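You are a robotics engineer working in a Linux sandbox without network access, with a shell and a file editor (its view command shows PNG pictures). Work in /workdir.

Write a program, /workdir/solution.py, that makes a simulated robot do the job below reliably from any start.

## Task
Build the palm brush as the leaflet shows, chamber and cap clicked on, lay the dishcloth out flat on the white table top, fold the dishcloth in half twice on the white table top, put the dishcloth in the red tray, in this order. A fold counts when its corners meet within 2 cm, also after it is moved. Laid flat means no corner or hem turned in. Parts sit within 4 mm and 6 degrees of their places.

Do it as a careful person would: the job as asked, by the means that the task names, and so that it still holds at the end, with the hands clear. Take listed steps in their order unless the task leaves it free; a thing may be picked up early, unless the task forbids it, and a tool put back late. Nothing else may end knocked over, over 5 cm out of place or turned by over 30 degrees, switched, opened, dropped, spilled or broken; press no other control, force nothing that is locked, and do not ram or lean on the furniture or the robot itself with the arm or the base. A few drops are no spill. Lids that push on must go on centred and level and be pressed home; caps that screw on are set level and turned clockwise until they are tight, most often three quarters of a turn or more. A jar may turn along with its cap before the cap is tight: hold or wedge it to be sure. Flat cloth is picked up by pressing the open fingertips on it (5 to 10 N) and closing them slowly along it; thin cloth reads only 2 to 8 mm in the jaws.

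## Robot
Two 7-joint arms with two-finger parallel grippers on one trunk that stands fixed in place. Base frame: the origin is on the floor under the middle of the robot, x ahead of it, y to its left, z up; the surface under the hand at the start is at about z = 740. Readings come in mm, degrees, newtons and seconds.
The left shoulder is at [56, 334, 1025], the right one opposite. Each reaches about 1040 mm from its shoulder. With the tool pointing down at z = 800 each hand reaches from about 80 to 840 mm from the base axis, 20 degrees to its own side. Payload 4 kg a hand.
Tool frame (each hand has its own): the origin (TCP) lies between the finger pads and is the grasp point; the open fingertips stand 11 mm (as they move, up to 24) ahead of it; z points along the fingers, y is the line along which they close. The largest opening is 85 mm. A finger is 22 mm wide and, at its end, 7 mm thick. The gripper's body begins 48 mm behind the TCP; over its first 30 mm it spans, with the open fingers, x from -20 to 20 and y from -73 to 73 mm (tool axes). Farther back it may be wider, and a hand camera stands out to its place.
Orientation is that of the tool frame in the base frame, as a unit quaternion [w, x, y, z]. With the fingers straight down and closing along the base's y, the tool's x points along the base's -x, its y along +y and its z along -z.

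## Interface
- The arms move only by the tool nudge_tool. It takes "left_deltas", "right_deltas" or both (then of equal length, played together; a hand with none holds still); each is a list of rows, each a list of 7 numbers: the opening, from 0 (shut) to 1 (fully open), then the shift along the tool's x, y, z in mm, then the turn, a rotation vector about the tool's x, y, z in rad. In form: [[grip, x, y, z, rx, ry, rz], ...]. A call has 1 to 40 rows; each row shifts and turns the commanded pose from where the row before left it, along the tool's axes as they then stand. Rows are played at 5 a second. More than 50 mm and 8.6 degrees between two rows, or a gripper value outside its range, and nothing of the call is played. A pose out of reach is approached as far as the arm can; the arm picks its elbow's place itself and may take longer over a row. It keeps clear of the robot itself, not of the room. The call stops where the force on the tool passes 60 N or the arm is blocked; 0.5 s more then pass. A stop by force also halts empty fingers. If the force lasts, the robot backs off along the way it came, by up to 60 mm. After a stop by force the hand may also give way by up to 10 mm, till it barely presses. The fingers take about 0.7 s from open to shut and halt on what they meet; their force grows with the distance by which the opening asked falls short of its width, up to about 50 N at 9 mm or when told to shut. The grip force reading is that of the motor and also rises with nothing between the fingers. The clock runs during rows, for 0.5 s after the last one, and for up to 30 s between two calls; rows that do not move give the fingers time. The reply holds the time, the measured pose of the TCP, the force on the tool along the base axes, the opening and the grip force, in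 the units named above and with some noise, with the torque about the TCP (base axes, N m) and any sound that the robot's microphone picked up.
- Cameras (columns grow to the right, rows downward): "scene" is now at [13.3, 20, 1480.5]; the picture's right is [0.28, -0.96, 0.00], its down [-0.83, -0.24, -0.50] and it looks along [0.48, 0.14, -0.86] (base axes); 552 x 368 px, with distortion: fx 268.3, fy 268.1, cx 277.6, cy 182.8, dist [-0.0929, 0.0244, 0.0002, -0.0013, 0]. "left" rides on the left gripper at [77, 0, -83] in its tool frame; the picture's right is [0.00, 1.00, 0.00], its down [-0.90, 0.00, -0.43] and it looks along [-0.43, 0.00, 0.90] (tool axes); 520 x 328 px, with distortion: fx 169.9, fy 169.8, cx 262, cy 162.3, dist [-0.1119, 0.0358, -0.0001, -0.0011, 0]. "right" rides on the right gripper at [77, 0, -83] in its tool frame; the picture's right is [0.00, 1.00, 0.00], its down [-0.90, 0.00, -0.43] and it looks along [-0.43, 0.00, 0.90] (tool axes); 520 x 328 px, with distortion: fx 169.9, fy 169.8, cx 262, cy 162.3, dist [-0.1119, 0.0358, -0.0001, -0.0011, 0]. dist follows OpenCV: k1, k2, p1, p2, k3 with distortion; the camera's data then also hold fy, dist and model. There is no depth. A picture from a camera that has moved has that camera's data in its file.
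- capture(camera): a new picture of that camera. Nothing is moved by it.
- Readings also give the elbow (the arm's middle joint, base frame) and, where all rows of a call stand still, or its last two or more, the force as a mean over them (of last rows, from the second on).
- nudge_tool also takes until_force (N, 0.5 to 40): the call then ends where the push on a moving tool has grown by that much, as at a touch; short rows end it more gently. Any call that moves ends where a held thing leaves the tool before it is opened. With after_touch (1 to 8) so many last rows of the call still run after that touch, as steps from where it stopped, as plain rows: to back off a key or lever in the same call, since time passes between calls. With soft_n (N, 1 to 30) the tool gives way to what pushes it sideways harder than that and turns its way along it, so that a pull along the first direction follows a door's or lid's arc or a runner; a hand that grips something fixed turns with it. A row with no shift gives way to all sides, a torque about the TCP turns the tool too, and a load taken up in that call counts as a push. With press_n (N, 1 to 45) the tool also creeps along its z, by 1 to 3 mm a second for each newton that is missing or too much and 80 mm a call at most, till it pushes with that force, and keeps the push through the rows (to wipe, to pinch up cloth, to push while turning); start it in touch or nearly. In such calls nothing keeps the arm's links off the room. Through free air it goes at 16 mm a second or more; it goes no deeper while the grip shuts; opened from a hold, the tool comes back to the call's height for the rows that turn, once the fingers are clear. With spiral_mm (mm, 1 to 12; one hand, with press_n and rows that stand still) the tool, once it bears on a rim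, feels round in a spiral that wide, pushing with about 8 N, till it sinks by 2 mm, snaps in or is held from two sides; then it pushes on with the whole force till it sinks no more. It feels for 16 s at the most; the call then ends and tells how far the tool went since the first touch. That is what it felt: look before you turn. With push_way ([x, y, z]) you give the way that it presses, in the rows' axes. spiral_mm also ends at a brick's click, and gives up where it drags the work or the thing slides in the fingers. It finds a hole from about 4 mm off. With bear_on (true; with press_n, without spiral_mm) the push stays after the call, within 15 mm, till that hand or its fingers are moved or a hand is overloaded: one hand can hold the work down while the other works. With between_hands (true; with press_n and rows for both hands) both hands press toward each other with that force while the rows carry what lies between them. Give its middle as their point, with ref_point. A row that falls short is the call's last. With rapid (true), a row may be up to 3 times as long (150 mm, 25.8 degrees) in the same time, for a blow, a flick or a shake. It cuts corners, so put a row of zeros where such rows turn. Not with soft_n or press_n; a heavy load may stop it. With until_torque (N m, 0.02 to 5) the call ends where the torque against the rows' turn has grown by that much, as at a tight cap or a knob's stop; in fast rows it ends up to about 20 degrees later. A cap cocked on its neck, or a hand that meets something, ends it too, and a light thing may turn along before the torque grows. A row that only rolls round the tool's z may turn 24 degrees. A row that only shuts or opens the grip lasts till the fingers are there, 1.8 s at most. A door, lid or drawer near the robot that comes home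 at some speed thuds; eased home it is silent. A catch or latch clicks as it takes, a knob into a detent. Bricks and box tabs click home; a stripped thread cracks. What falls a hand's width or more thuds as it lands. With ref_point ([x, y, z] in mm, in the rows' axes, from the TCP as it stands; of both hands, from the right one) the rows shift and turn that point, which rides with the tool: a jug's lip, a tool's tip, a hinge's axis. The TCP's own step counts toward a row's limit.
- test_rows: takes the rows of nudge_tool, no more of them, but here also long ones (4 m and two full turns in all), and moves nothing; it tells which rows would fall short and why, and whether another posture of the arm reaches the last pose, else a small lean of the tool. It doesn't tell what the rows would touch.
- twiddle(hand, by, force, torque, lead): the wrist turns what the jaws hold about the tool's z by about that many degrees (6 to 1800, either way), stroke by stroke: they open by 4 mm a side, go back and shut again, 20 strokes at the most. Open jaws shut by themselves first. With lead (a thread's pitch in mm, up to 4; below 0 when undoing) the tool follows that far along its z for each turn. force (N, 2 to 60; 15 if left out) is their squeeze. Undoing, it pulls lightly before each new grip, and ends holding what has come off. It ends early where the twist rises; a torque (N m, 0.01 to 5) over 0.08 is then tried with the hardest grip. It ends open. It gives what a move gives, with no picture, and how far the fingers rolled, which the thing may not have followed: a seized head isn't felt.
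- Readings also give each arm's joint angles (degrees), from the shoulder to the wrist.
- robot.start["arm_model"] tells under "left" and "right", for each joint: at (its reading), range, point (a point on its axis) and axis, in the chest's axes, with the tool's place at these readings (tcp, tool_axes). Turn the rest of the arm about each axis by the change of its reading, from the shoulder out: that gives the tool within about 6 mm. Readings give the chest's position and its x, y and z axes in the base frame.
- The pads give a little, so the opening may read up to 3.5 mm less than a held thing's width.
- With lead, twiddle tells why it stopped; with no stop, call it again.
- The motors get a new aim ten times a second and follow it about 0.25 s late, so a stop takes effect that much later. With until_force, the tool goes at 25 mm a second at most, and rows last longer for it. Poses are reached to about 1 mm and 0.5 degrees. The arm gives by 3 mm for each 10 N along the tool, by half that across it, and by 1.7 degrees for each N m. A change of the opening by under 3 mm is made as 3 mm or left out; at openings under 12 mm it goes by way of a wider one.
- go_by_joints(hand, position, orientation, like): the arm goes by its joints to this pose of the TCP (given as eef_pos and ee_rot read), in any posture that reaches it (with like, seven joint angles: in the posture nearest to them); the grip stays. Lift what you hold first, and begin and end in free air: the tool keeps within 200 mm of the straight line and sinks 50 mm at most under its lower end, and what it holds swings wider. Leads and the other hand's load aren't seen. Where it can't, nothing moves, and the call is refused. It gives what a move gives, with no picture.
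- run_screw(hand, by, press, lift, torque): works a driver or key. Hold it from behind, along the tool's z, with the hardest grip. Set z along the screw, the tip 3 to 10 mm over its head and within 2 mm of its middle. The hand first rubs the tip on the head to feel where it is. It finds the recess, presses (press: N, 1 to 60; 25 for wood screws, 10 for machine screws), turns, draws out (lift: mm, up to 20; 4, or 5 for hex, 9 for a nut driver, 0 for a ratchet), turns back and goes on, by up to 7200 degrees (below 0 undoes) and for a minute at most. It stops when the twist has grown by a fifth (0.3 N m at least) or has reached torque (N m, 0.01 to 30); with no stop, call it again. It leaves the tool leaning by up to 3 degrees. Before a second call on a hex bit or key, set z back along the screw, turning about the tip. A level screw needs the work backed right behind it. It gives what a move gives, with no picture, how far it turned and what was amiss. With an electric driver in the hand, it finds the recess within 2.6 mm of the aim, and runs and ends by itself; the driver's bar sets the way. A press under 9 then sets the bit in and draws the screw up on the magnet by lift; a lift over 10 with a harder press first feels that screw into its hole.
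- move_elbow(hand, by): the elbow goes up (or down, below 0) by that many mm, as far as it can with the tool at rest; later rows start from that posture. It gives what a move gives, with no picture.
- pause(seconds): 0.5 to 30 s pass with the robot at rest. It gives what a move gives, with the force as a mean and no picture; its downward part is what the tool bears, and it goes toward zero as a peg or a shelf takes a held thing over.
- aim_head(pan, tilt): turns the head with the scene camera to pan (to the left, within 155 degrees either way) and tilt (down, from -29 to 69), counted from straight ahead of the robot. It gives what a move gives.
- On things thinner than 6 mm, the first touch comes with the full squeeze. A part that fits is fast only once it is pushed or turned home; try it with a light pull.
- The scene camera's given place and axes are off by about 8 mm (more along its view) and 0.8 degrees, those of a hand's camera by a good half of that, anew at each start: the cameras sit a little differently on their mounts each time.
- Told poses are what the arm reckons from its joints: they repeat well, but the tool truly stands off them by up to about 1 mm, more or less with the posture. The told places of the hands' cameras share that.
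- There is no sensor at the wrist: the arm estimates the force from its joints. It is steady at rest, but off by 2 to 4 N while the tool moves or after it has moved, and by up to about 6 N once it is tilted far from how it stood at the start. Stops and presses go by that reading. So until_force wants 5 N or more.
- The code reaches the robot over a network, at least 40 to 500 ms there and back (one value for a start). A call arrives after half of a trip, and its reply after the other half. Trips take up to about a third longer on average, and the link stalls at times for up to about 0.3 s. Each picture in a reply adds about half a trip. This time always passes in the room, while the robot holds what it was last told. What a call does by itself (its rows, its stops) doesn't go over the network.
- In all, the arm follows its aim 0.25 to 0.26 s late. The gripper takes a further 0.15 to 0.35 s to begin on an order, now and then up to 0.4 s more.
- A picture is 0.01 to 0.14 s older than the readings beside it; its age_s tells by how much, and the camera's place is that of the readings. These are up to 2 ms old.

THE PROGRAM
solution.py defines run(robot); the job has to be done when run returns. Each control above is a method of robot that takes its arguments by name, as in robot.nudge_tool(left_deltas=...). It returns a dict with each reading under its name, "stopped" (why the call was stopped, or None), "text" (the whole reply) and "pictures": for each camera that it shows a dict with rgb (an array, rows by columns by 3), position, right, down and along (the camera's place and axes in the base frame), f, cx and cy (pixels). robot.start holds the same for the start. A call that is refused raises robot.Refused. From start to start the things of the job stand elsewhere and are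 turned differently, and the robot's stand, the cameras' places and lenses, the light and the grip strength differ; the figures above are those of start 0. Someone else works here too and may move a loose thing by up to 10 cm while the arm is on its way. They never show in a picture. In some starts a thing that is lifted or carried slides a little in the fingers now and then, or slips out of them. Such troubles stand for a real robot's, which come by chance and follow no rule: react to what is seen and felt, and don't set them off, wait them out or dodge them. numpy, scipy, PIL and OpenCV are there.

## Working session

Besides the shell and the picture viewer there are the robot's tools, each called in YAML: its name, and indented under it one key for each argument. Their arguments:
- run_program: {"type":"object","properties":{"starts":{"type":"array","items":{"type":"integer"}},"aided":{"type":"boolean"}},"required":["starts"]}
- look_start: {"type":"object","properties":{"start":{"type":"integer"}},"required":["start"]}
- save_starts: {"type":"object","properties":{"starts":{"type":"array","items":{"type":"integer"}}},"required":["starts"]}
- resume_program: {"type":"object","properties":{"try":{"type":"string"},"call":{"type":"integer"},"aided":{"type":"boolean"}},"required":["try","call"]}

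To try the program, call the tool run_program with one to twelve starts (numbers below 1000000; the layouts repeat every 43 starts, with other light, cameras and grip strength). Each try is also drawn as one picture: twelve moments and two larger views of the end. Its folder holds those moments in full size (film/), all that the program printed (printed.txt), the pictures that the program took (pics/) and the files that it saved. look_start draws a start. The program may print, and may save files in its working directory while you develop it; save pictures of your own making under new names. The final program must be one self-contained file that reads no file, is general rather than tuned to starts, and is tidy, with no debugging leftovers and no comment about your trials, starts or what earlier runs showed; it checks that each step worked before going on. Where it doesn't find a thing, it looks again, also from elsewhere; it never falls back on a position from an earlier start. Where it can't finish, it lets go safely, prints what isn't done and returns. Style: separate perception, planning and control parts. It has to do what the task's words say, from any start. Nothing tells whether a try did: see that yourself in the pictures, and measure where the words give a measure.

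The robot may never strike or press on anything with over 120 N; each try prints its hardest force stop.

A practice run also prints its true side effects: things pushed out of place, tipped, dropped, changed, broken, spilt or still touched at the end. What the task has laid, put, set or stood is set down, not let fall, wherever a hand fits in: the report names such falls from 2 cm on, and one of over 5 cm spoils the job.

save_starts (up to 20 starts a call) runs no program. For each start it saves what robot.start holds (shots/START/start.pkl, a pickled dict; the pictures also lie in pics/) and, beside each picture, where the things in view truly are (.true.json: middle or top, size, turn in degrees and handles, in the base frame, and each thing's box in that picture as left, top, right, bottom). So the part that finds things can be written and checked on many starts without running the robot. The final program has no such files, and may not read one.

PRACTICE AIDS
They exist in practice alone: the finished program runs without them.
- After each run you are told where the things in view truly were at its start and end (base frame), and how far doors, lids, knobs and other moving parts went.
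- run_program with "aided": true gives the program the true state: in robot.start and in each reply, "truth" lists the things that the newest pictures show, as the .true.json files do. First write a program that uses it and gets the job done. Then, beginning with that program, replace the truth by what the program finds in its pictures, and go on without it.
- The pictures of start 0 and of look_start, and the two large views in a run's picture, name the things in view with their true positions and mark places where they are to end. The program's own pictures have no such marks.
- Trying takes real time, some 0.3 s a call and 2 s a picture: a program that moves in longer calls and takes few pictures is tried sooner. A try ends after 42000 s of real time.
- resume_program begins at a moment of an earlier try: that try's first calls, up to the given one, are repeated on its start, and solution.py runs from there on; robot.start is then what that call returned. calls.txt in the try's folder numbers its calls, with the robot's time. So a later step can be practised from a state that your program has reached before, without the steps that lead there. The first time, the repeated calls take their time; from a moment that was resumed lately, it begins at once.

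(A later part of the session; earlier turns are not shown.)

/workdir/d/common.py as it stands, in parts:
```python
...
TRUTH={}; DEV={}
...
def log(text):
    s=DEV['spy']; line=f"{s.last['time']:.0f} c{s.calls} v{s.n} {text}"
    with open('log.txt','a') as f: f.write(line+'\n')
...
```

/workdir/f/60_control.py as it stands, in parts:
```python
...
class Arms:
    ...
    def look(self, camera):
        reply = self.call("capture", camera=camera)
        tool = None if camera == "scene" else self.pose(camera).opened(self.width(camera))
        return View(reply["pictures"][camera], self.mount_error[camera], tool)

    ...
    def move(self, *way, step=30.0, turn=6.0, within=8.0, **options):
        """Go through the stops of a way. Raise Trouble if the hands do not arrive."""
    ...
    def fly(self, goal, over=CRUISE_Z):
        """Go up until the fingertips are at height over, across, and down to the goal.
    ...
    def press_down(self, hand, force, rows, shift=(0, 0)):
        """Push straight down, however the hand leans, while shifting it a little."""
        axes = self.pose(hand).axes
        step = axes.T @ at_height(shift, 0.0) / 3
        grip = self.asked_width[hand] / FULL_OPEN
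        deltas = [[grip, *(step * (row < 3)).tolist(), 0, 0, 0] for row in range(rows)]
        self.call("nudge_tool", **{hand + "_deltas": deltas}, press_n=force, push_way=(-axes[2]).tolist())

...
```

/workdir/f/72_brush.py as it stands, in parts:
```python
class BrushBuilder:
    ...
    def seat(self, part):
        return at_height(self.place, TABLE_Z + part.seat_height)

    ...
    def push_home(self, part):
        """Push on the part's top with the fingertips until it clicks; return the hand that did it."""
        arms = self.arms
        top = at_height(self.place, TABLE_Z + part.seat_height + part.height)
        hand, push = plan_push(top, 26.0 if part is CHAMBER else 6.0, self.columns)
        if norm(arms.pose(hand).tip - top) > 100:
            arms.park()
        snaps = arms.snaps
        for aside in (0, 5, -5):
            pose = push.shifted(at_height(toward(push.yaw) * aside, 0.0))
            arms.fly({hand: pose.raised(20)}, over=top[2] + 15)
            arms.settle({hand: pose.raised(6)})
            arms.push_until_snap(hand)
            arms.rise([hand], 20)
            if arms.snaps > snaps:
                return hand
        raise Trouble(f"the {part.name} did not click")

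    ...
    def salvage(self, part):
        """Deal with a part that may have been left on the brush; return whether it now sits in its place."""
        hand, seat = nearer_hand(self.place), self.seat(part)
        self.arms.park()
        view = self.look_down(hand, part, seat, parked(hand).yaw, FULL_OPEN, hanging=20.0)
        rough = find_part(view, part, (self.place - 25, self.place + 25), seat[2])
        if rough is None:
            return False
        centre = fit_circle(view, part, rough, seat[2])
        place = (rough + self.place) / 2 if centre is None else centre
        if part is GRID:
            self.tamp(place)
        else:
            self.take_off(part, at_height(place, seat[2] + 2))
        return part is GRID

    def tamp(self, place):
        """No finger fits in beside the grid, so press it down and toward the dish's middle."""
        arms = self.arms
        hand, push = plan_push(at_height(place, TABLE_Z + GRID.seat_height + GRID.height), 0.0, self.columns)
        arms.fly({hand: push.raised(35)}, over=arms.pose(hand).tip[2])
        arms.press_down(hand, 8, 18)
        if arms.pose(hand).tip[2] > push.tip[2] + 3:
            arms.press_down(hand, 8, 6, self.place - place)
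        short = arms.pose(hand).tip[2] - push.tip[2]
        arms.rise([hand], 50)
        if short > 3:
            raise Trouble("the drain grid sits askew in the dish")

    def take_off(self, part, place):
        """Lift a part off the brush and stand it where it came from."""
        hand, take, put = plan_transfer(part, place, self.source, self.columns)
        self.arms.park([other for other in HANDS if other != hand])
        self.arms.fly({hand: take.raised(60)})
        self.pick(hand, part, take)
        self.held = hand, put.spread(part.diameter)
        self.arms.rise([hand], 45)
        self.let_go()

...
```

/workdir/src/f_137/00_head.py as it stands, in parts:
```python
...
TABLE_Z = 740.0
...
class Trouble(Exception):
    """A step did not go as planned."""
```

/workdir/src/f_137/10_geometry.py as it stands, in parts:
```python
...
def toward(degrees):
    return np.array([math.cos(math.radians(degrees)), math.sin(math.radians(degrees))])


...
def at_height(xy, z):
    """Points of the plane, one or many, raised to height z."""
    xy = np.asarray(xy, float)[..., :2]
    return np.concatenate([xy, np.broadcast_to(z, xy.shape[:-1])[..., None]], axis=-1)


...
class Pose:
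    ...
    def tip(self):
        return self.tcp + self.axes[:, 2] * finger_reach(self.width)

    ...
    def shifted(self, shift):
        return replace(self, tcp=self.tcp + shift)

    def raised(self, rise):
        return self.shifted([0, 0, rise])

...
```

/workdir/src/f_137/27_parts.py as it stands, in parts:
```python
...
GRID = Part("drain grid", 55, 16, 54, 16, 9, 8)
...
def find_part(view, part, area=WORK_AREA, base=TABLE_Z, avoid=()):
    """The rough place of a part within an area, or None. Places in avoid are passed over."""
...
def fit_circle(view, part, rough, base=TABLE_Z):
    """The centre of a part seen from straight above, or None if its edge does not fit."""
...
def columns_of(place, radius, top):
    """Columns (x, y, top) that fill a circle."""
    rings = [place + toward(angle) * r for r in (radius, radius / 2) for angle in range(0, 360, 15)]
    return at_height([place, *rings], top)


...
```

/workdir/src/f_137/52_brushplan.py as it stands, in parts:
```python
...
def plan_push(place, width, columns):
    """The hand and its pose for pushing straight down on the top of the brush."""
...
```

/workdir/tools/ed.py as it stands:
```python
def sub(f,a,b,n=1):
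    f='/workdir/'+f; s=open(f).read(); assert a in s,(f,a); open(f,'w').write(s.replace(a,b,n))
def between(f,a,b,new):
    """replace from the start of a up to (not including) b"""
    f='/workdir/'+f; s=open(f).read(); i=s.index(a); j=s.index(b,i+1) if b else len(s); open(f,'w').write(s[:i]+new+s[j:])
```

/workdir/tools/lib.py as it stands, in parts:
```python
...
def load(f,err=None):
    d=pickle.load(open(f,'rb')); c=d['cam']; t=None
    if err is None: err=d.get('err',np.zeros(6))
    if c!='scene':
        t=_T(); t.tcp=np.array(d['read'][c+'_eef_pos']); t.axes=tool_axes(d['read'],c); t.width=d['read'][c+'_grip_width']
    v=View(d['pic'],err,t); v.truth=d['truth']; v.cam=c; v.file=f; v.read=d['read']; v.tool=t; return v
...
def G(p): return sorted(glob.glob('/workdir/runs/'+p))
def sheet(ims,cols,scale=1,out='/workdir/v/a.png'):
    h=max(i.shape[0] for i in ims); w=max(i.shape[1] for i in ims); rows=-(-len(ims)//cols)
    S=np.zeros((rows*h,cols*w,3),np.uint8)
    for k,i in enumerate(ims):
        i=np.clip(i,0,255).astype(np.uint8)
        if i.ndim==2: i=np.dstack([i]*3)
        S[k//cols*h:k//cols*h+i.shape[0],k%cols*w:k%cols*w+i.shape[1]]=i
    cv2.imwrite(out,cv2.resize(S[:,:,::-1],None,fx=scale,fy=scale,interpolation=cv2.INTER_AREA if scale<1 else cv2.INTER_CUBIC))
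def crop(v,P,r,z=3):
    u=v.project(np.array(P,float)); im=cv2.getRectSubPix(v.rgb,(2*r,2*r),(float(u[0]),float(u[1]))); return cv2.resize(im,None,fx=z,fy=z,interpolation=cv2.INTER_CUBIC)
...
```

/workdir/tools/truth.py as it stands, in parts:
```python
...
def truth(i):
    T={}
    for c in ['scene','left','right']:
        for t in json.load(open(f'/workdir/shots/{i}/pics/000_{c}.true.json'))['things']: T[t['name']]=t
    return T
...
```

run_program:
  starts: [114,115,116,117]
  aided: true

```text
start 114: the program ran to its end; ended at 424 s after 263 calls; force stops 0; side effects: none; picture: runs/140_start114/film.png
truly, at the start (base frame, mm): drip dish middle [637.0, -67.0, 756.0], turned 14.0 degrees; drain grid middle [523.0, 165.0, 748.0], turned 19.0 degrees; bristle head middle [608.0, 277.0, 758.0], turned -106.0 degrees; soap chamber middle [610.0, 161.0, 759.0], turned -139.0 degrees; push cap middle [601.0, 68.0, 750.0], turned 54.0 degrees; dishcloth middle [580.0, -323.0, 759.0], its own corners [[555.0, -284.0, 741.0], [541.0, -373.0, 741.0], [669.0, -435.0, 742.0], [643.0, -210.0, 741.0]], 33% lying open; white table top top [610.0, 150.0, 740.0], turned 90.0 degrees; set tray top [337.0, 40.0, 744.0], turned -95.0 degrees; sandal soap middle [455.0, 315.0, 749.0], turned -81.0 degrees; rose soap middle [370.0, 315.0, 749.0], turned -95.0 degrees; sampler box right back ear middle [511.0, 414.0, 741.0], turned to 0.0 degrees (shut 90.0, open 0.0); sampler box right side middle [422.0, 414.0, 741.0], turned to -0.0 degrees (shut 90.0, open 0.0); sampler box right lid wing middle [598.0, 425.0, 741.0], turned to 0.0 degrees (shut 90.0, open 0.0); sampler box right front ear middle [332.0, 414.0, 741.0], turned to -0.0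 degrees (shut 90.0, open 0.0); red tray middle [337.0, 40.0, 754.0], turned -95.0 degrees; sampler box back wall middle [511.0, 520.0, 741.0], turned to -0.0 degrees (shut 90.0, open 0.0)
truly, at the end (base frame, mm): drip dish middle [638.0, -67.0, 756.0], turned 14.0 degrees; bristle head middle [638.0, -66.0, 782.0], turned -138.0 degrees; soap chamber middle [638.0, -66.0, 812.0], turned -154.0 degrees; push cap middle [638.0, -66.0, 835.0], turned 56.0 degrees; dishcloth middle [580.0, -323.0, 759.0], its own corners [[555.0, -284.0, 741.0], [541.0, -373.0, 741.0], [669.0, -435.0, 742.0], [643.0, -210.0, 741.0]], 33% lying open; set tray top [337.0, 40.0, 744.0], turned -95.0 degrees; red tray middle [337.0, 40.0, 754.0], turned -95.0 degrees; sweeper cover middle [580.0, -680.0, 757.0], turned -90.0 degrees
truly, parts that move: sampler box right back ear turns from 90 (shut) to 0 (open) degrees: 0 at the start, 0 to 0 on the way, 0 at the end; sampler box right side turns from 90 (shut) to 0 (open) degrees: -0 at the start, -0 to -0 on the way, -0 at the end; sampler box right lid wing turns from 90 (shut) to 0 (open) degrees: 0 at the start, 0 to 0 on the way, 0 at the end; sampler box right front ear turns from 90 (shut) to 0 (open) degrees: -0 at the start, -0 to -0 on the way, -0 at the end; sampler box back wall turns from 90 (shut) to 0 (open) degrees: -0 at the start, -0 to -0 on the way, -0 at the end; sampler box left side turns from 90 (shut) to 0 (open) degrees: -0 at the start, -0 to -0 on the way, -0 at the end; sampler box left front ear turns from 90 (shut) to 0 (open) degrees: -0 at the start, -0 to -0 on the way, -0 at the end; sampler box front wall turns from 90 (shut) to 0 (open) degrees: -0 at the start, -0 to -0 on the way, -0 at the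 end

start 115: the program ran to its end; ended at 422 s after 259 calls; force stops 0; side effects: none; picture: runs/140_start115/film.png
truly, at the start (base frame, mm): drip dish middle [519.0, 78.0, 756.0], turned -76.0 degrees; drain grid middle [657.0, 192.0, 748.0], turned 64.0 degrees; bristle head middle [525.0, 211.0, 758.0], turned -78.0 degrees; soap chamber middle [697.0, 296.0, 759.0], turned -105.0 degrees; push cap middle [663.0, 17.0, 750.0], turned 42.0 degrees; dishcloth middle [545.0, -290.0, 758.0], its own corners [[470.0, -266.0, 741.0], [529.0, -352.0, 741.0], [639.0, -289.0, 745.0], [550.0, -158.0, 741.0]], 29% lying open; white table top top [610.0, 150.0, 740.0], turned 90.0 degrees; set tray top [341.0, 113.0, 744.0], turned -96.0 degrees; sandal soap middle [455.0, 315.0, 749.0], turned -81.0 degrees; rose soap middle [370.0, 315.0, 749.0], turned -95.0 degrees; sampler box right back ear middle [511.0, 414.0, 741.0], turned to 0.0 degrees (shut 90.0, open 0.0); sampler box right side middle [422.0, 414.0, 741.0], turned to -0.0 degrees (shut 90.0, open 0.0); red tray middle [341.0, 113.0, 754.0], turned -96.0 degrees; sampler box right lid wing middle [598.0, 425.0, 741.0], turned to 0.0 degrees (shut 90.0, open 0.0); sampler box right front ear middle [332.0, 414.0, 741.0], turned to -0.0 degrees (shut 90.0, open 0.0); sampler box back wall middle [511.0, 520.0, 741.0], turned to -0.0 degrees (shut 90.0, open 0.0)
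truly, at the end (base frame, mm): drip dish middle [519.0, 78.0, 756.0], turned -76.0 degrees; bristle head middle [520.0, 78.0, 782.0], turned -93.0 degrees; soap chamber middle [520.0, 78.0, 812.0], turned -151.0 degrees; push cap middle [520.0, 78.0, 835.0], turned 111.0 degrees; dishcloth middle [545.0, -290.0, 758.0], its own corners [[470.0, -266.0, 741.0], [529.0, -352.0, 741.0], [639.0, -289.0, 745.0], [550.0, -158.0, 741.0]], 29% lying open; set tray top [341.0, 113.0, 744.0], turned -96.0 degrees; sweeper cover middle [580.0, -680.0, 757.0], turned -90.0 degrees; red tray middle [341.0, 113.0, 754.0], turned -96.0 degrees
truly, parts that move: sampler box right back ear turns from 90 (shut) to 0 (open) degrees: 0 at the start, 0 to 0 on the way, 0 at the end; sampler box right side turns from 90 (shut) to 0 (open) degrees: -0 at the start, -0 to -0 on the way, -0 at the end; sampler box right lid wing turns from 90 (shut) to 0 (open) degrees: 0 at the start, 0 to 0 on the way, 0 at the end; sampler box right front ear turns from 90 (shut) to 0 (open) degrees: -0 at the start, -0 to -0 on the way, -0 at the end; sampler box back wall turns from 90 (shut) to 0 (open) degrees: -0 at the start, -0 to -0 on the way, -0 at the end; sampler box left side turns from 90 (shut) to 0 (open) degrees: -0 at the start, -0 to -0 on the way, -0 at the end; sampler box left front ear turns from 90 (shut) to 0 (open) degrees: -0 at the start, -0 to -0 on the way, -0 at the end; sampler box front wall turns from 90 (shut) to 0 (open) degrees: -0 at the start, -0 to -0 on the way, -0 at the end

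start 116: the program ran to its end; ended at 168 s after 77 calls; force stops 0; side effects: none; picture: runs/140_start116/film.png
truly, at the start (base frame, mm): drip dish middle [639.0, -35.0, 756.0], turned 159.0 degrees; drain grid middle [581.0, 173.0, 748.0], turned 44.0 degrees; bristle head middle [611.0, 69.0, 758.0], turned -44.0 degrees; soap chamber middle [645.0, 267.0, 759.0], turned -88.0 degrees; push cap middle [661.0, 155.0, 750.0], turned -73.0 degrees; dishcloth middle [541.0, -291.0, 760.0], its own corners [[516.0, -267.0, 741.0], [506.0, -350.0, 742.0], [618.0, -363.0, 741.0], [621.0, -175.0, 741.0]], 29% lying open; white table top top [610.0, 150.0, 740.0], turned 90.0 degrees; set tray top [400.0, 142.0, 744.0], turned -100.0 degrees; red tray middle [400.0, 142.0, 754.0], turned -100.0 degrees; sandal soap middle [455.0, 315.0, 749.0], turned -81.0 degrees; rose soap middle [370.0, 315.0, 749.0], turned -95.0 degrees; sampler box right back ear middle [511.0, 414.0, 741.0], turned to 0.0 degrees (shut 90.0, open 0.0); sampler box right side middle [422.0, 414.0, 741.0], turned to -0.0 degrees (shut 90.0, open 0.0); sampler box right lid wing middle [598.0, 425.0, 741.0], turned to 0.0 degrees (shut 90.0, open 0.0); sampler box right front ear middle [332.0, 414.0, 741.0], turned to -0.0 degrees (shut 90.0, open 0.0); brush leaflet middle [859.0, 23.0, 873.0], turned -106.0 degrees
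truly, at the end (base frame, mm): drip dish middle [639.0, -35.0, 756.0], turned 159.0 degrees; drain grid middle [639.0, -35.0, 765.0], turned 31.0 degrees; bristle head middle [611.0, 69.0, 758.0], turned -44.0 degrees; soap chamber middle [645.0, 267.0, 759.0], turned -88.0 degrees; push cap middle [661.0, 155.0, 750.0], turned -73.0 degrees; dishcloth middle [541.0, -291.0, 760.0], its own corners [[516.0, -267.0, 741.0], [506.0, -350.0, 742.0], [618.0, -363.0, 741.0], [621.0, -175.0, 741.0]], 29% lying open; white table top top [610.0, 150.0, 740.0], turned 90.0 degrees; set tray top [400.0, 142.0, 744.0], turned -100.0 degrees; sampler box left side middle [422.0, 626.0, 741.0], turned to -0.0 degrees (shut 90.0, open 0.0); sampler box left front ear middle [332.0, 626.0, 741.0], turned to -0.0 degrees (shut 90.0, open 0.0); sampler box middle [422.0, 520.0, 741.0], turned -90.0 degrees; sampler box front wall middle [333.0, 520.0, 741.0], turned to -0.0 degrees (shut 90.0, open 0.0); neem soap middle [415.0, 725.0, 749.0], turned -88.0 degrees; sampler box wall top middle [305.0, 520.0, 741.0], turned to -0.0 degrees (shut 90.0, open 0.0); sampler box left back ear middle [511.0, 626.0, 741.0], turned to 0.0 degrees (shut 90.0, open 0.0); lemon soap middle [330.0, 725.0, 749.0], turned -102.0 degrees
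truly, parts that move: sampler box right back ear turns from 90 (shut) to 0 (open) degrees: 0 at the start, 0 to 0 on the way, 0 at the end; sampler box right side turns from 90 (shut) to 0 (open) degrees: -0 at the start, -0 to -0 on the way, -0 at the end; sampler box right lid wing turns from 90 (shut) to 0 (open) degrees: 0 at the start, 0 to 0 on the way, 0 at the end; sampler box right front ear turns from 90 (shut) to 0 (open) degrees: -0 at the start, -0 to -0 on the way, -0 at the end; sampler box left side turns from 90 (shut) to 0 (open) degrees: -0 at the start, -0 to -0 on the way, -0 at the end; sampler box left front ear turns from 90 (shut) to 0 (open) degrees: -0 at the start, -0 to -0 on the way, -0 at the end; sampler box front wall turns from 90 (shut) to 0 (open) degrees: -0 at the start, -0 to -0 on the way, -0 at the end; sampler box wall top turns from 90 (shut) to 0 (open) degrees: -0 at the start, -0 to -0 on the way, -0 at the end

start 117: the program ran to its end; ended at 416 s after 277 calls; force stops 0; side effects: none; picture: runs/140_start117/film.png
truly, at the start (base frame, mm): drip dish middle [587.0, 86.0, 756.0], turned 0.0 degrees; drain grid middle [577.0, 191.0, 748.0], turned -119.0 degrees; bristle head middle [696.0, 87.0, 758.0], turned 53.0 degrees; soap chamber middle [610.0, -13.0, 759.0], turned -144.0 degrees; push cap middle [447.0, 219.0, 750.0], turned -142.0 degrees; dishcloth middle [566.0, -274.0, 759.0], its own corners [[537.0, -261.0, 741.0], [533.0, -343.0, 741.0], [664.0, -354.0, 741.0], [664.0, -174.0, 741.0]], 30% lying open; white table top top [610.0, 150.0, 740.0], turned 90.0 degrees; set tray top [406.0, 50.0, 744.0], turned -94.0 degrees; sandal soap middle [455.0, 315.0, 749.0],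 turned -81.0 degrees; rose soap middle [370.0, 315.0, 749.0], turned -95.0 degrees; red tray middle [406.0, 50.0, 754.0], turned -94.0 degrees; sampler box right back ear middle [511.0, 414.0, 741.0], turned to 0.0 degrees (shut 90.0, open 0.0); sampler box right side middle [422.0, 414.0, 741.0], turned to -0.0 degrees (shut 90.0, open 0.0); sampler box right lid wing middle [598.0, 425.0, 741.0], turned to 0.0 degrees (shut 90.0, open 0.0); sampler box right front ear middle [332.0, 414.0, 741.0], turned to -0.0 degrees (shut 90.0, open 0.0); sampler box back wall middle [511.0, 520.0, 741.0], turned to -0.0 degrees (shut 90.0, open 0.0)
truly, at the end (base frame, mm): drip dish middle [588.0, 85.0, 756.0], turned 0.0 degrees; bristle head middle [587.0, 85.0, 782.0], turned 137.0 degrees; soap chamber middle [587.0, 85.0, 812.0], turned -133.0 degrees; dishcloth middle [566.0, -274.0, 759.0], its own corners [[537.0, -261.0, 741.0], [533.0, -343.0, 741.0], [664.0, -354.0, 741.0], [664.0, -174.0, 741.0]], 30% lying open; white table top top [610.0, 150.0, 740.0], turned 90.0 degrees; set tray top [406.0, 50.0, 744.0], turned -94.0 degrees; sweeper cover middle [580.0, -680.0, 757.0], turned -90.0 degrees; red tray middle [406.0, 50.0, 754.0], turned -94.0 degrees
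truly, parts that move: sampler box right back ear turns from 90 (shut) to 0 (open) degrees: 0 at the start, 0 to 0 on the way, 0 at the end; sampler box right side turns from 90 (shut) to 0 (open) degrees: -0 at the start, -0 to -0 on the way, -0 at the end; sampler box right lid wing turns from 90 (shut) to 0 (open) degrees: 0 at the start, 0 to 0 on the way, 0 at the end; sampler box right front ear turns from 90 (shut) to 0 (open) degrees: -0 at the start, -0 to -0 on the way, -0 at the end; sampler box back wall turns from 90 (shut) to 0 (open) degrees: -0 at the start, -0 to -0 on the way, -0 at the end; sampler box left side turns from 90 (shut) to 0 (open) degrees: -0 at the start, -0 to -0 on the way, -0 at the end; sampler box left front ear turns from 90 (shut) to 0 (open) degrees: -0 at the start, -0 to -0 on the way, -0 at the end; sampler box front wall turns from 90 (shut) to 0 (open) degrees: -0 at the start, -0 to -0 on the way, -0 at the end
```

```bash
cd /workdir && for d in runs/140_*; do echo $d; grep -vE "snap|in place|slipped onto" $d/log.txt | cut -d' ' -f2- | cut -c1-130; tail -2 $d/printed.txt; done
```

```text
runs/140_start114
c44 v17 INJECT grid 1.8 z+0 t0
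c75 v24 INJECT head 2.2 z+0 t0
c138 v35 INJECT mber 2.0 z+1 t0
c210 v46 INJECT  cap 3.5 z+1 t0
c263 v55   table err -0.0 -4.6
c263 v55 BRUSH [(0.0, 756, 0), (1.4, 756, 0), (1.0, 782, 0), (1.0, 812, 0), (1.0, 835, 0)]
c263 v55 stopped
runs/140_start115
c45 v17 INJECT grid 2.1 z+0 t0
c76 v23 INJECT head 1.8 z+0 t0
c135 v33 INJECT mber 4.1 z+4 t16
c156 v36 fit the soap chamber: the soap chamber is not where it was seen
c205 v46 INJECT  cap 3.5 z+1 t0
c259 v55   table err 0.5 -4.9
c259 v55 BRUSH [(0.0, 756, 0), (0.0, 756, 0), (1.0, 782, 0), (1.0, 812, 0), (1.0, 835, 0)]
c259 v55 stopped
runs/140_start116
c45 v17 INJECT grid 3.3 z+11 t26
c55 v18 fit the drain grid: the drain grid sits askew in the dish
c62 v19 fit the drain grid: the drain grid sits askew in the dish
c69 v20 fit the drain grid: the drain grid sits askew in the dish
c76 v21 fit the drain grid: the drain grid sits askew in the dish
c76 v21 Giving up: could not fit the drain grid. Not done: build the palm brush, lay the dishcloth flat, fold it twice, put it in 
runs/140_start117
c32 v14 fit the drain grid: the fingers missed the drain grid
c56 v19 INJECT grid 2.0 z+0 t0
c87 v25 INJECT head 2.0 z+0 t0
c146 v35 INJECT mber 1.9 z+4 t14
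c213 v45 INJECT  cap 3.2 z+1 t0
c270 v51 check the brush: the brush stood 2.2 mm off the middle
c277 v55   table err 0.7 -6.3
c277 v55 BRUSH [(0.0, 756, 0), (1.4, 756, 0), (1.0, 782, 0), (1.0, 812, 0), (1.0, 835, 0)]
c277 v55 stopped
```

```bash
cd /workdir && python - <<'P'
import sys; sys.path.insert(0,'tools')
from lib import *
ims=[]
for f in G('140_start116/v01[6-9]*')+G('140_start116/v021*'):
    v=load(f); T=v.truth['drain grid']; print(f[-14:],T['centre'],T.get('tilt'),{k:x for k,x in T.items() if k in('up','axes','size')}, find_part(v,GRID,([614,-60],[664,-10]),748), fit_circle(v,GRID,[639,-35],748))
    ims.append(crop(v,[639,-35,770],60 if v.cam!='scene' else 30,2 if v.cam!='scene' else 4))
sheet(ims,5)
P
sed -n 44,56p runs/140_start116/calls.txt | tr '\n' ';'
```

```text
/v016_left.pkl [639.0, -35.0, 767.0] 26 {'size': [55.0, 55.0, 16.0]} [639. -30.] [638.8  -34.06]
v017_scene.pkl [639.0, -35.0, 767.0] 26 {'size': [55.0, 55.0, 16.0]} [654. -35.] None
v018_right.pkl [639.0, -35.0, 767.0] 26 {'size': [55.0, 55.0, 16.0]} [644.  -37.5] [640.01 -36.73]
v019_right.pkl [639.0, -35.0, 767.0] 23 {'size': [55.0, 55.0, 16.0]} [641.5 -37.5] [640.19 -36.25]
v021_right.pkl [639.0, -35.0, 766.0] 20 {'size': [55.0, 55.0, 16.0]} [641.5 -40. ] [640.36 -36.11]
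44 81.3 s capture;45 81.7 s capture;46 83.1 s nudge_tool;47 84.5 s nudge_tool;48 85.9 s nudge_tool;49 91.2 s nudge_tool;50 95.1 s nudge_tool;51 95.4 s capture;52 97.8 s nudge_tool;53 102.2 s nudge_tool;54 104.2 s nudge_tool;55 105.9 s nudge_tool;56 110.2 s nudge_tool;
```

View /workdir/v/a.png

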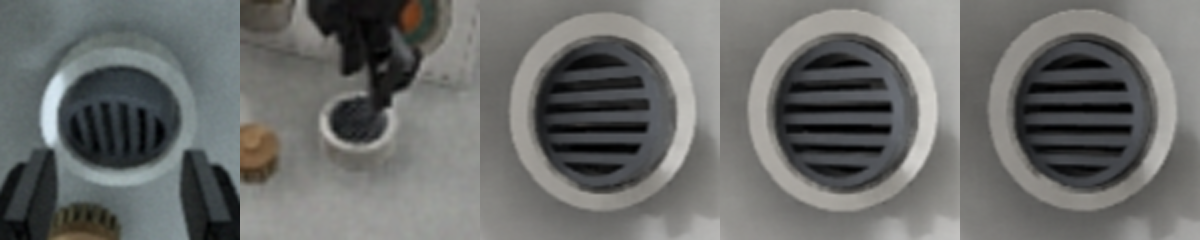

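```bash
cd /workdir && python - <<'P'
import sys; sys.path.insert(0,'tools')
from ed import *
p='f/72_brush.py'
between(p,'''        centre = fit_circle(view, part, rough, seat[2])''','''    def take_off(''','''        if part is GRID:
            self.tamp()
            return True
        centre = fit_circle(view, part, rough, seat[2])
        self.take_off(part, at_height((rough + self.place) / 2 if centre is None else centre, seat[2] + 2))
        return False

    def tamp(self):
        """No finger fits in beside the grid, so press on it all round until it lies on the dish's floor."""
        arms = self.arms
        hand, push = plan_push(self.seat(GRID) + [0, 0, GRID.height], 0.0, self.columns)
        for angle in (0, 120, 240, 60, 180, 300):
            pose = push.shifted(at_height(toward(angle) * 13, 0.0))
            arms.fly({hand: pose.raised(32)}, over=arms.pose(hand).tip[2])
            arms.press_down(hand, 15, 16)
            short = arms.pose(hand).tip[2] - pose.tip[2]
            arms.move({hand: pose.raised(40)}, step=15.0)
            if short < 3:
                return
        raise Trouble("the drain grid sits askew in the dish")

''')
sub(p,'''top = at_height(self.place, TABLE_Z + part.seat_height + part.height)''','''top = self.seat(part) + [0, 0, part.height]''')
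P
cat > d/v.py <<'P'
SRC='140'
def experiment(B):
    A=B.arms; B.place=np.array([639.,-35.5]); B.columns=columns_of(B.place,38,773)
    pd=A.press_down
    def p(h,*a):
        pd(h,*a); z=A.pose(h).tip[2]; A.look(h); t=TRUTH['drain grid']; log(f"tip {z:.1f} {t['centre']} {t.get('tilt')} dish {TRUTH['drip dish']['centre']}")
    A.press_down=p
    log(str(B.salvage(GRID)))
P
./mk rb v
```

```text
(no output)
```

resume_program:
  try: "140_start116"
  call: 48
  aided: true

```text
start 116: the program ran to its end; ended at 111 s after 11 calls; force stops 0; side effects: none; picture: runs/141_start116/film.png
truly, at the start (base frame, mm): drip dish middle [639.0, -35.0, 756.0], turned 159.0 degrees; drain grid middle [581.0, 173.0, 748.0], turned 44.0 degrees; bristle head middle [611.0, 69.0, 758.0], turned -44.0 degrees; soap chamber middle [645.0, 267.0, 759.0], turned -88.0 degrees; push cap middle [661.0, 155.0, 750.0], turned -73.0 degrees; dishcloth middle [541.0, -291.0, 760.0], its own corners [[516.0, -267.0, 741.0], [506.0, -350.0, 742.0], [618.0, -363.0, 741.0], [621.0, -175.0, 741.0]], 29% lying open; white table top top [610.0, 150.0, 740.0], turned 90.0 degrees; set tray top [400.0, 142.0, 744.0], turned -100.0 degrees; red tray middle [400.0, 142.0, 754.0], turned -100.0 degrees; sandal soap middle [455.0, 315.0, 749.0], turned -81.0 degrees; rose soap middle [370.0, 315.0, 749.0], turned -95.0 degrees; sampler box right back ear middle [511.0, 414.0, 741.0], turned to 0.0 degrees (shut 90.0, open 0.0); sampler box right side middle [422.0, 414.0, 741.0], turned to -0.0 degrees (shut 90.0, open 0.0); sampler box right lid wing middle [598.0, 425.0, 741.0], turned to 0.0 degrees (shut 90.0, open 0.0); sampler box right front ear middle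 [332.0, 414.0, 741.0], turned to -0.0 degrees (shut 90.0, open 0.0); brush leaflet middle [859.0, 23.0, 873.0], turned -106.0 degrees
truly, at the end (base frame, mm): drip dish middle [639.0, -35.0, 756.0], turned 159.0 degrees; drain grid middle [640.0, -35.0, 756.0], turned 34.0 degrees; bristle head middle [611.0, 69.0, 758.0], turned -44.0 degrees; soap chamber middle [645.0, 267.0, 759.0], turned -88.0 degrees; push cap middle [661.0, 155.0, 750.0], turned -73.0 degrees; dishcloth middle [541.0, -291.0, 760.0], its own corners [[516.0, -267.0, 741.0], [506.0, -350.0, 742.0], [618.0, -363.0, 741.0], [621.0, -175.0, 741.0]], 29% lying open; white table top top [610.0, 150.0, 740.0], turned 90.0 degrees; set tray top [400.0, 142.0, 744.0], turned -100.0 degrees; brush leaflet middle [859.0, 23.0, 873.0], turned -106.0 degrees; red tray middle [400.0, 142.0, 754.0], turned -100.0 degrees; sampler box left side middle [422.0, 626.0, 741.0], turned to -0.0 degrees (shut 90.0, open 0.0); sampler box left front ear middle [332.0, 626.0, 741.0], turned to -0.0 degrees (shut 90.0, open 0.0); sampler box middle [422.0, 520.0, 741.0], turned -90.0 degrees; sampler box front wall middle [333.0, 520.0, 741.0], turned to -0.0 degrees (shut 90.0, open 0.0); neem soap middle [415.0, 725.0, 749.0], turned -88.0 degrees; sampler box wall top middle [305.0, 520.0, 741.0], turned to -0.0 degrees (shut 90.0, open 0.0)
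truly, parts that move: sampler box right back ear turns from 90 (shut) to 0 (open) degrees: 0 at the start, 0 to 0 on the way, 0 at the end; sampler box right side turns from 90 (shut) to 0 (open) degrees: -0 at the start, -0 to -0 on the way, -0 at the end; sampler box right lid wing turns from 90 (shut) to 0 (open) degrees: 0 at the start, 0 to 0 on the way, 0 at the end; sampler box right front ear turns from 90 (shut) to 0 (open) degrees: -0 at the start, -0 to -0 on the way, -0 at the end; sampler box left side turns from 90 (shut) to 0 (open) degrees: -0 at the start, -0 to -0 on the way, -0 at the end; sampler box left front ear turns from 90 (shut) to 0 (open) degrees: -0 at the start, -0 to -0 on the way, -0 at the end; sampler box front wall turns from 90 (shut) to 0 (open) degrees: -0 at the start, -0 to -0 on the way, -0 at the end; sampler box wall top turns from 90 (shut) to 0 (open) degrees: -0 at the start, -0 to -0 on the way, -0 at the end
```

```bash
cd /workdir && cat runs/141*/log.txt | cut -c1-200; tail -3 runs/141*/printed.txt
```

```text
102 c6 v2 tip 781.2 [639.0, -35.0, 766.0] 25 dish [639.0, -35.0, 756.0]
109 c10 v3 tip 764.0 [640.0, -35.0, 756.0] 0 dish [639.0, -35.0, 756.0]
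110 c11 v3 True
```

```bash
cd /workdir; ./mk cloth full stat tl inj
```

```text
(no output)
```

run_program:
  starts: [118,119,120,121]
  aided: true

```text
start 118: the program ran to its end; ended at 1310 s after 632 calls; force stops 0; side effects: none; picture: runs/142_start118/film.png
truly, at the start (base frame, mm): drip dish middle [617.0, 73.0, 756.0], turned 9.0 degrees; drain grid middle [570.0, 193.0, 748.0], turned -81.0 degrees; bristle head middle [654.0, 310.0, 758.0], turned 176.0 degrees; soap chamber middle [686.0, 416.0, 759.0], turned -136.0 degrees; push cap middle [766.0, 151.0, 750.0], turned 159.0 degrees; dishcloth middle [622.0, -169.0, 760.0], its own corners [[603.0, -132.0, 741.0], [579.0, -220.0, 741.0], [694.0, -279.0, 741.0], [724.0, -73.0, 745.0]], 29% lying open; white table top top [660.0, 250.0, 740.0], turned 90.0 degrees; set tray top [395.0, 194.0, 744.0], turned -81.0 degrees; rose soap middle [420.0, 415.0, 749.0], turned -95.0 degrees; sandal soap middle [505.0, 415.0, 749.0], turned -81.0 degrees; red tray middle [395.0, 194.0, 754.0], turned -81.0 degrees; sampler box right side middle [472.0, 514.0, 741.0], turned to -0.0 degrees (shut 90.0, open 0.0); sampler box right front ear middle [382.0, 514.0, 741.0], turned to -0.0 degrees (shut 90.0, open 0.0); sampler box right back ear middle [561.0, 514.0, 741.0], turned to 0.0 degrees (shut 90.0, open 0.0)
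truly, at the end (base frame, mm): drip dish middle [617.0, 73.0, 756.0], turned 9.0 degrees; bristle head middle [617.0, 73.0, 782.0], turned -103.0 degrees; soap chamber middle [617.0, 73.0, 812.0], turned -67.0 degrees; push cap middle [617.0, 73.0, 835.0], turned 158.0 degrees; dishcloth middle [471.0, -253.0, 745.0], its own corners [[546.0, -323.0, 741.0], [539.0, -326.0, 746.0], [535.0, -322.0, 751.0], [531.0, -302.0, 744.0]], 26% lying open; white table top top [660.0, 250.0, 740.0], turned 90.0 degrees; set tray top [395.0, 194.0, 744.0], turned -81.0 degrees; sweeper cover middle [630.0, -580.0, 757.0], turned -90.0 degrees; red tray middle [395.0, 194.0, 754.0], turned -81.0 degrees; dust pan middle [755.0, -580.0, 756.0], turned -90.0 degrees; dust pan middle [825.0, -580.0, 756.0], turned -90.0 degrees
truly, parts that move: sampler box right side turns from 90 (shut) to 0 (open) degrees: -0 at the start, -0 to -0 on the way, -0 at the end; sampler box right front ear turns from 90 (shut) to 0 (open) degrees: -0 at the start, -0 to -0 on the way, -0 at the end; sampler box right back ear turns from 90 (shut) to 0 (open) degrees: 0 at the start, 0 to 0 on the way, 0 at the end; sampler box front wall turns from 90 (shut) to 0 (open) degrees: -0 at the start, -0 to -0 on the way, -0 at the end; sampler box wall top turns from 90 (shut) to 0 (open) degrees: -0 at the start, -0 to -0 on the way, -0 at the end; sampler box inner wall turns from 90 (shut) to 0 (open) degrees: -0 at the start, -0 to -0 on the way, -0 at the end; sampler box left front ear turns from 90 (shut) to 0 (open) degrees: -0 at the start, -0 to -0 on the way, -0 at the end; sampler box left side turns from 90 (shut) to 0 (open) degrees: -0 at the start, -0 to -0 on the way, -0 at the end

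start 119: the program ran to its end; ended at 1008 s after 451 calls; force stops 0; side effects: none; picture: runs/142_start119/film.png
truly, at the start (base frame, mm): drip dish middle [702.0, 81.0, 756.0], turned -58.0 degrees; drain grid middle [736.0, 177.0, 748.0], turned -92.0 degrees; bristle head middle [591.0, 330.0, 758.0], turned 3.0 degrees; soap chamber middle [639.0, -55.0, 759.0], turned 85.0 degrees; push cap middle [571.0, 166.0, 750.0], turned 173.0 degrees; dishcloth middle [625.0, -253.0, 760.0], its own corners [[594.0, -224.0, 741.0], [579.0, -311.0, 741.0], [694.0, -332.0, 741.0], [718.0, -142.0, 741.0]], 32% lying open; white table top top [660.0, 150.0, 740.0], turned 90.0 degrees; set tray top [407.0, 75.0, 744.0], turned -97.0 degrees; sandal soap middle [505.0, 315.0, 749.0], turned -81.0 degrees; rose soap middle [420.0, 315.0, 749.0], turned -95.0 degrees; sampler box right back ear middle [561.0, 414.0, 741.0], turned to 0.0 degrees (shut 90.0, open 0.0); sampler box right side middle [472.0, 414.0, 741.0], turned to -0.0 degrees (shut 90.0, open 0.0); sampler box right lid wing middle [648.0, 425.0, 741.0], turned to 0.0 degrees (shut 90.0, open 0.0); sampler box right front ear middle [382.0, 414.0, 741.0], turned to -0.0 degrees (shut 90.0, open 0.0); sampler box back wall middle [562.0, 520.0, 741.0], turned to -0.0 degrees (shut 90.0, open 0.0); sampler box middle [472.0, 520.0, 741.0], turned -90.0 degrees
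truly, at the end (base frame, mm): drip dish middle [702.0, 80.0, 756.0], turned -58.0 degrees; bristle head middle [700.0, 80.0, 782.0], turned -19.0 degrees; soap chamber middle [700.0, 80.0, 812.0], turned 96.0 degrees; push cap middle [700.0, 80.0, 835.0], turned 169.0 degrees; dishcloth middle [412.0, 74.0, 748.0], its own corners [[483.0, 146.0, 749.0], [487.0, 136.0, 748.0], [484.0, 135.0, 754.0], [484.0, 149.0, 745.0]], 27% lying open; white table top top [660.0, 150.0, 740.0], turned 90.0 degrees; set tray top [407.0, 77.0, 744.0], turned -98.0 degrees; sampler box left front ear middle [382.0, 626.0, 741.0], turned to -0.0 degrees (shut 90.0, open 0.0); sampler box front wall middle [383.0, 520.0, 741.0], turned to -0.0 degrees (shut 90.0, open 0.0); sampler box wall top middle [355.0, 520.0, 741.0], turned to -0.0 degrees (shut 90.0, open 0.0); sampler box left side middle [472.0, 626.0, 741.0], turned to -0.0 degrees (shut 90.0, open 0.0); sampler box inner wall middle [328.0, 520.0, 741.0], turned to -0.0 degrees (shut 90.0, open 0.0); lemon soap middle [380.0, 725.0, 749.0], turned -102.0 degrees; sampler box middle [472.0, 520.0, 741.0], turned -90.0 degrees; neem soap middle [465.0, 725.0, 749.0], turned -88.0 degrees; sampler box left back ear middle [561.0, 626.0, 741.0], turned to 0.0 degrees (shut 90.0, open 0.0)
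truly, parts that move: sampler box right back ear turns from 90 (shut) to 0 (open) degrees: 0 at the start, 0 to 0 on the way, 0 at the end; sampler box right side turns from 90 (shut) to 0 (open) degrees: -0 at the start, -0 to -0 on the way, -0 at the end; sampler box right lid wing turns from 90 (shut) to 0 (open) degrees: 0 at the start, 0 to 0 on the way, 0 at the end; sampler box right front ear turns from 90 (shut) to 0 (open) degrees: -0 at the start, -0 to -0 on the way, -0 at the end; sampler box back wall turns from 90 (shut) to 0 (open) degrees: -0 at the start, -0 to -0 on the way, -0 at the end; sampler box left front ear turns from 90 (shut) to 0 (open) degrees: -0 at the start, -0 to -0 on the way, -0 at the end; sampler box front wall turns from 90 (shut) to 0 (open) degrees: -0 at the start, -0 to -0 on the way, -0 at the end; sampler box left side turns from 90 (shut) to 0 (open) degrees: -0 at the start, -0 to -0 on the way, -0 at the end

start 120: the program ran to its end; ended at 1414 s after 625 calls; force stops 0; side effects: none; picture: runs/142_start120/film.png
truly, at the start (base frame, mm): drip dish middle [546.0, -6.0, 756.0], turned 88.0 degrees; drain grid middle [693.0, 129.0, 748.0], turned 95.0 degrees; bristle head middle [686.0, 250.0, 758.0], turned -152.0 degrees; soap chamber middle [545.0, 94.0, 759.0], turned -130.0 degrees; push cap middle [626.0, 26.0, 750.0], turned 2.0 degrees; dishcloth middle [599.0, -263.0, 756.0], its own corners [[555.0, -245.0, 741.0], [562.0, -331.0, 741.0], [720.0, -361.0, 741.0], [664.0, -131.0, 741.0]], 40% lying open; white table top top [610.0, 150.0, 740.0], turned 90.0 degrees; set tray top [365.0, 42.0, 744.0], turned -74.0 degrees; sandal soap middle [455.0, 315.0, 749.0],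 turned -81.0 degrees; rose soap middle [370.0, 315.0, 749.0], turned -95.0 degrees; sampler box right back ear middle [511.0, 414.0, 741.0], turned to 0.0 degrees (shut 90.0, open 0.0); sampler box right side middle [422.0, 414.0, 741.0], turned to -0.0 degrees (shut 90.0, open 0.0); sampler box right lid wing middle [598.0, 425.0, 741.0], turned to 0.0 degrees (shut 90.0, open 0.0); sampler box right front ear middle [332.0, 414.0, 741.0], turned to -0.0 degrees (shut 90.0, open 0.0); red tray middle [365.0, 42.0, 754.0], turned -74.0 degrees; sampler box back wall middle [511.0, 520.0, 741.0], turned to -0.0 degrees (shut 90.0, open 0.0)
truly, at the end (base frame, mm): drip dish middle [546.0, -5.0, 756.0], turned 88.0 degrees; drain grid middle [545.0, -5.0, 756.0], turned -159.0 degrees; bristle head middle [545.0, -6.0, 782.0], turned -80.0 degrees; soap chamber middle [545.0, -6.0, 812.0], turned -139.0 degrees; push cap middle [545.0, -6.0, 835.0], turned 4.0 degrees; dishcloth middle [367.0, 47.0, 748.0], its own corners [[401.0, 143.0, 745.0], [408.0, 142.0, 747.0], [413.0, 132.0, 755.0], [413.0, 126.0, 756.0]], 27% lying open; white table top top [610.0, 150.0, 740.0], turned 90.0 degrees; set tray top [363.0, 48.0, 744.0], turned -76.0 degrees; rose soap middle [370.0, 315.0, 749.0], turned -95.0 degrees; red tray middle [363.0, 48.0, 754.0], turned -76.0 degrees; sandal soap middle [455.0, 315.0, 749.0], turned -81.0 degrees; sampler box right front ear middle [332.0, 414.0, 741.0], turned to -0.0 degrees (shut 90.0, open 0.0); sampler box right side middle [422.0, 414.0, 741.0], turned to -0.0 degrees (shut 90.0, open 0.0); sampler box right back ear middle [511.0, 414.0, 741.0], turned to 0.0 degrees (shut 90.0, open 0.0); sampler box front wall middle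 [333.0, 520.0, 741.0], turned to -0.0 degrees (shut 90.0, open 0.0); sampler box right lid wing middle [598.0, 425.0, 741.0], turned to 0.0 degrees (shut 90.0, open 0.0)
truly, parts that move: sampler box right back ear turns from 90 (shut) to 0 (open) degrees: 0 at the start, 0 to 0 on the way, 0 at the end; sampler box right side turns from 90 (shut) to 0 (open) degrees: -0 at the start, -0 to -0 on the way, -0 at the end; sampler box right lid wing turns from 90 (shut) to 0 (open) degrees: 0 at the start, 0 to 0 on the way, 0 at the end; sampler box right front ear turns from 90 (shut) to 0 (open) degrees: -0 at the start, -0 to -0 on the way, -0 at the end; sampler box back wall turns from 90 (shut) to 0 (open) degrees: -0 at the start, -0 to -0 on the way, -0 at the end; sampler box left side turns from 90 (shut) to 0 (open) degrees: -0 at the start, -0 to -0 on the way, -0 at the end; sampler box left front ear turns from 90 (shut) to 0 (open) degrees: -0 at the start, -0 to -0 on the way, -0 at the end; sampler box front wall turns from 90 (shut) to 0 (open) degrees: -0 at the start, -0 to -0 on the way, -0 at the end

start 121: the program ran to its end; ended at 1322 s after 555 calls; force stops 0; side effects: none; picture: runs/142_start121/film.png
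truly, at the start (base frame, mm): drip dish middle [672.0, -49.0, 756.0], turned -160.0 degrees; drain grid middle [692.0, 298.0, 748.0], turned -43.0 degrees; bristle head middle [601.0, 72.0, 758.0], turned -9.0 degrees; soap chamber middle [618.0, 199.0, 759.0], turned 11.0 degrees; push cap middle [716.0, 190.0, 750.0], turned -155.0 degrees; dishcloth middle [649.0, -274.0, 756.0], its own corners [[613.0, -258.0, 741.0], [603.0, -340.0, 741.0], [763.0, -385.0, 741.0], [665.0, -139.0, 741.0]], 40% lying open; white table top top [660.0, 150.0, 740.0], turned 90.0 degrees; set tray top [396.0, 39.0, 744.0], turned -100.0 degrees; sandal soap middle [505.0, 315.0, 749.0], turned -81.0 degrees; rose soap middle [420.0, 315.0, 749.0], turned -95.0 degrees; red tray middle [396.0, 39.0, 754.0], turned -100.0 degrees; sampler box right side middle [472.0, 414.0, 741.0], turned to -0.0 degrees (shut 90.0, open 0.0); sampler box right back ear middle [561.0, 414.0, 741.0], turned to 0.0 degrees (shut 90.0, open 0.0); sampler box right front ear middle [382.0, 414.0, 741.0], turned to -0.0 degrees (shut 90.0, open 0.0); sampler box right lid wing middle [648.0, 425.0, 741.0], turned to 0.0 degrees (shut 90.0, open 0.0); sampler box middle [472.0, 520.0, 741.0], turned -90.0 degrees
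truly, at the end (base frame, mm): drip dish middle [671.0, -48.0, 756.0], turned -161.0 degrees; bristle head middle [670.0, -49.0, 782.0], turned -22.0 degrees; soap chamber middle [670.0, -49.0, 812.0], turned -9.0 degrees; push cap middle [670.0, -49.0, 835.0], turned -161.0 degrees; dishcloth middle [406.0, -331.0, 752.0], its own corners [[398.0, -273.0, 741.0], [380.0, -257.0, 742.0], [378.0, -337.0, 741.0], [392.0, -272.0, 742.0]], 19% lying open; white table top top [660.0, 150.0, 740.0], turned 90.0 degrees; set tray top [396.0, 39.0, 744.0], turned -100.0 degrees; red tray middle [396.0, 39.0, 754.0], turned -100.0 degrees; sweeper cover middle [630.0, -680.0, 757.0], turned -90.0 degrees; dust pan middle [755.0, -680.0, 756.0], turned -90.0 degrees
truly, parts that move: sampler box right side turns from 90 (shut) to 0 (open) degrees: -0 at the start, -0 to -0 on the way, -0 at the end; sampler box right back ear turns from 90 (shut) to 0 (open) degrees: 0 at the start, 0 to 0 on the way, 0 at the end; sampler box right front ear turns from 90 (shut) to 0 (open) degrees: -0 at the start, -0 to -0 on the way, -0 at the end; sampler box right lid wing turns from 90 (shut) to 0 (open) degrees: 0 at the start, 0 to 0 on the way, 0 at the end; sampler box left front ear turns from 90 (shut) to 0 (open) degrees: -0 at the start, -0 to -0 on the way, -0 at the end; sampler box front wall turns from 90 (shut) to 0 (open) degrees: -0 at the start, -0 to -0 on the way, -0 at the end; sampler box left side turns from 90 (shut) to 0 (open) degrees: -0 at the start, -0 to -0 on the way, -0 at the end; sampler box wall top turns from 90 (shut) to 0 (open) degrees: -0 at the start, -0 to -0 on the way, -0 at the end
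```

```bash
cd /workdir && tools/sm 142
```

```text
142_start118 1309s [c81 fit the soap chamber: the soap chamber slipped out of the fingers] B0.0/835 c177:0.33>sp d c184:0.52>sp c201:0.99>sm c214:0.99>sq d c221:1.0>F1 c236:g8>F2 c243:g9>F2 c250:g10>F2 [c263 INJECT 2 ['right']] [c266 go on with the dishcloth: a hand holds too little of the cloth] [c274 ! ['left hand out of reach, approached as far as the arm can: row 9 (r] c278:0.32>sp d c285:0.34>sp d c292:0.38>sp c309:0.51>sp d c316:0.51>sp d d c323:0.52>sp c342:0.45>sp d c349:0.47>sp d c356:0.47>sp c373:0.46>sp d c380:0.48>sp c397:0.46>sp d c404:0.46>sp d d c411:0.48>sp c429:0.52>sp d c436:0.52>sp d c443:0.53>sp c461:0.52>sp d d c468:0.53>sp d c475:0.57>sp c492:0.5>sp d c499:0.49>sp d c506:0.54>sp c525:0.6>sp d c532:0.61>sp d d c539:0.64>sp c556:0.98>sm c569:1.0>sq d c576:1.0>F1 c592:g25>F2 c599:g25>F2 c606:g25>F2 c632:S26>t [c632 stopped] 
142_start119 1003s B2.0/835 c152:0.35>sp d c159:0.53>sp c180:0.99>sm c193:0.99>sq d c200:0.97>F1 [c209 INJECT 3 ['left']] c221:0.49>sp d c228:0.47>sp c246:0.5>sp d c253:0.53>sp c272:0.53>sp d c279:0.56>sp c297:0.62>sp c315:0.98>sm c328:1.0>sq d c335:0.97>F1 c351:g7>F2 c358:g10>F2 c365:g8>F2 c390:S16>t c397:S16>t c405:S15>T c412:S26>T c438:S18>n c447:S17>None [c450 The job is done.] 
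142_start120 1413s [c57 fit the bristle head: the bristle head slipped out of the fingers] B1.4/835 c166:0.44>sp d c173:0.6>sp c190:0.99>sm c203:1.0>sq d c210:0.99>F1 c226:g4>F2 c233:g5>F2 c240:g5>F2 c264:S10>t c271:S11>t c278:S12>T c285:S14>T [c299 INJECT 0] [c301 go on with the dishcloth: injected] c309:S11>fetch c326:0.26>sp d c334:0.27>sp d c341:0.31>sp c358:0.33>sp d c365:0.35>sp d c372:0.38>sp c389:0.49>sp d c396:0.43>sp d c403:0.46>sp c420:0.56>sp d c427:0.6>sp d c434:0.65>sp [c446 ! ['stopped in row 31 (left hand): the arm was blocked; the commanded ] [c446 go on with the dishcloth: a move ended early (stopped in row 31 (left ] c451:0.65>sp c468:0.66>sp d c475:0.82>sp d d c482:0.82>sp c499:0.97>sm c512:0.98>sq c515:0.98>F1 c530:g6>F2 c537:g6>F2 c544:g5>F2 c568:S14>t c575:S16>t c582:S17>T c589:S23>T c616:S27>n c625:S24>None [c625 stopped] 
142_start121 1321s B1.4/835 c157:0.43>sp c177:0.98>sm c190:0.99>sq d c197:0.99>F1 c213:g5>F2 c220:g5>F2 c227:g5>F2 c253:S8>t c260:S8>t c268:S9>T c275:S13>T [c285 INJECT 1 ['left']] [c289 go on with the dishcloth: a hand holds too little of the cloth] c302:0.16>sp d c309:0.17>sp d d c316:0.17>sp c325:0.18>sp c333:0.19>sp c341:0.21>sp c349:0.21>sp c366:0.23>sp d c373:0.25>sp d c380:0.26>sp [c392 ! ['stopped in row 1 (right hand): the arm was blocked; the commanded ] [c392 go on with the dishcloth: a move ended early (stopped in row 1 (right ] c404:0.17>sp d c411:0.18>sp d c418:0.19>sp c427:0.2>sp c435:0.19>sp c443:0.19>sp c451:0.19>sp c459:0.19>sp c467:0.19>sp c475:0.19>sp c483:0.19>sp c491:0.19>sp c499:0.19>sp c507:0.19>sp c515:0.19>sp c523:0.19>sp c531:0.19>sp c539:0.19>sp c547:0.19>sp c555:0.19>sp [c555 stopped] 
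```

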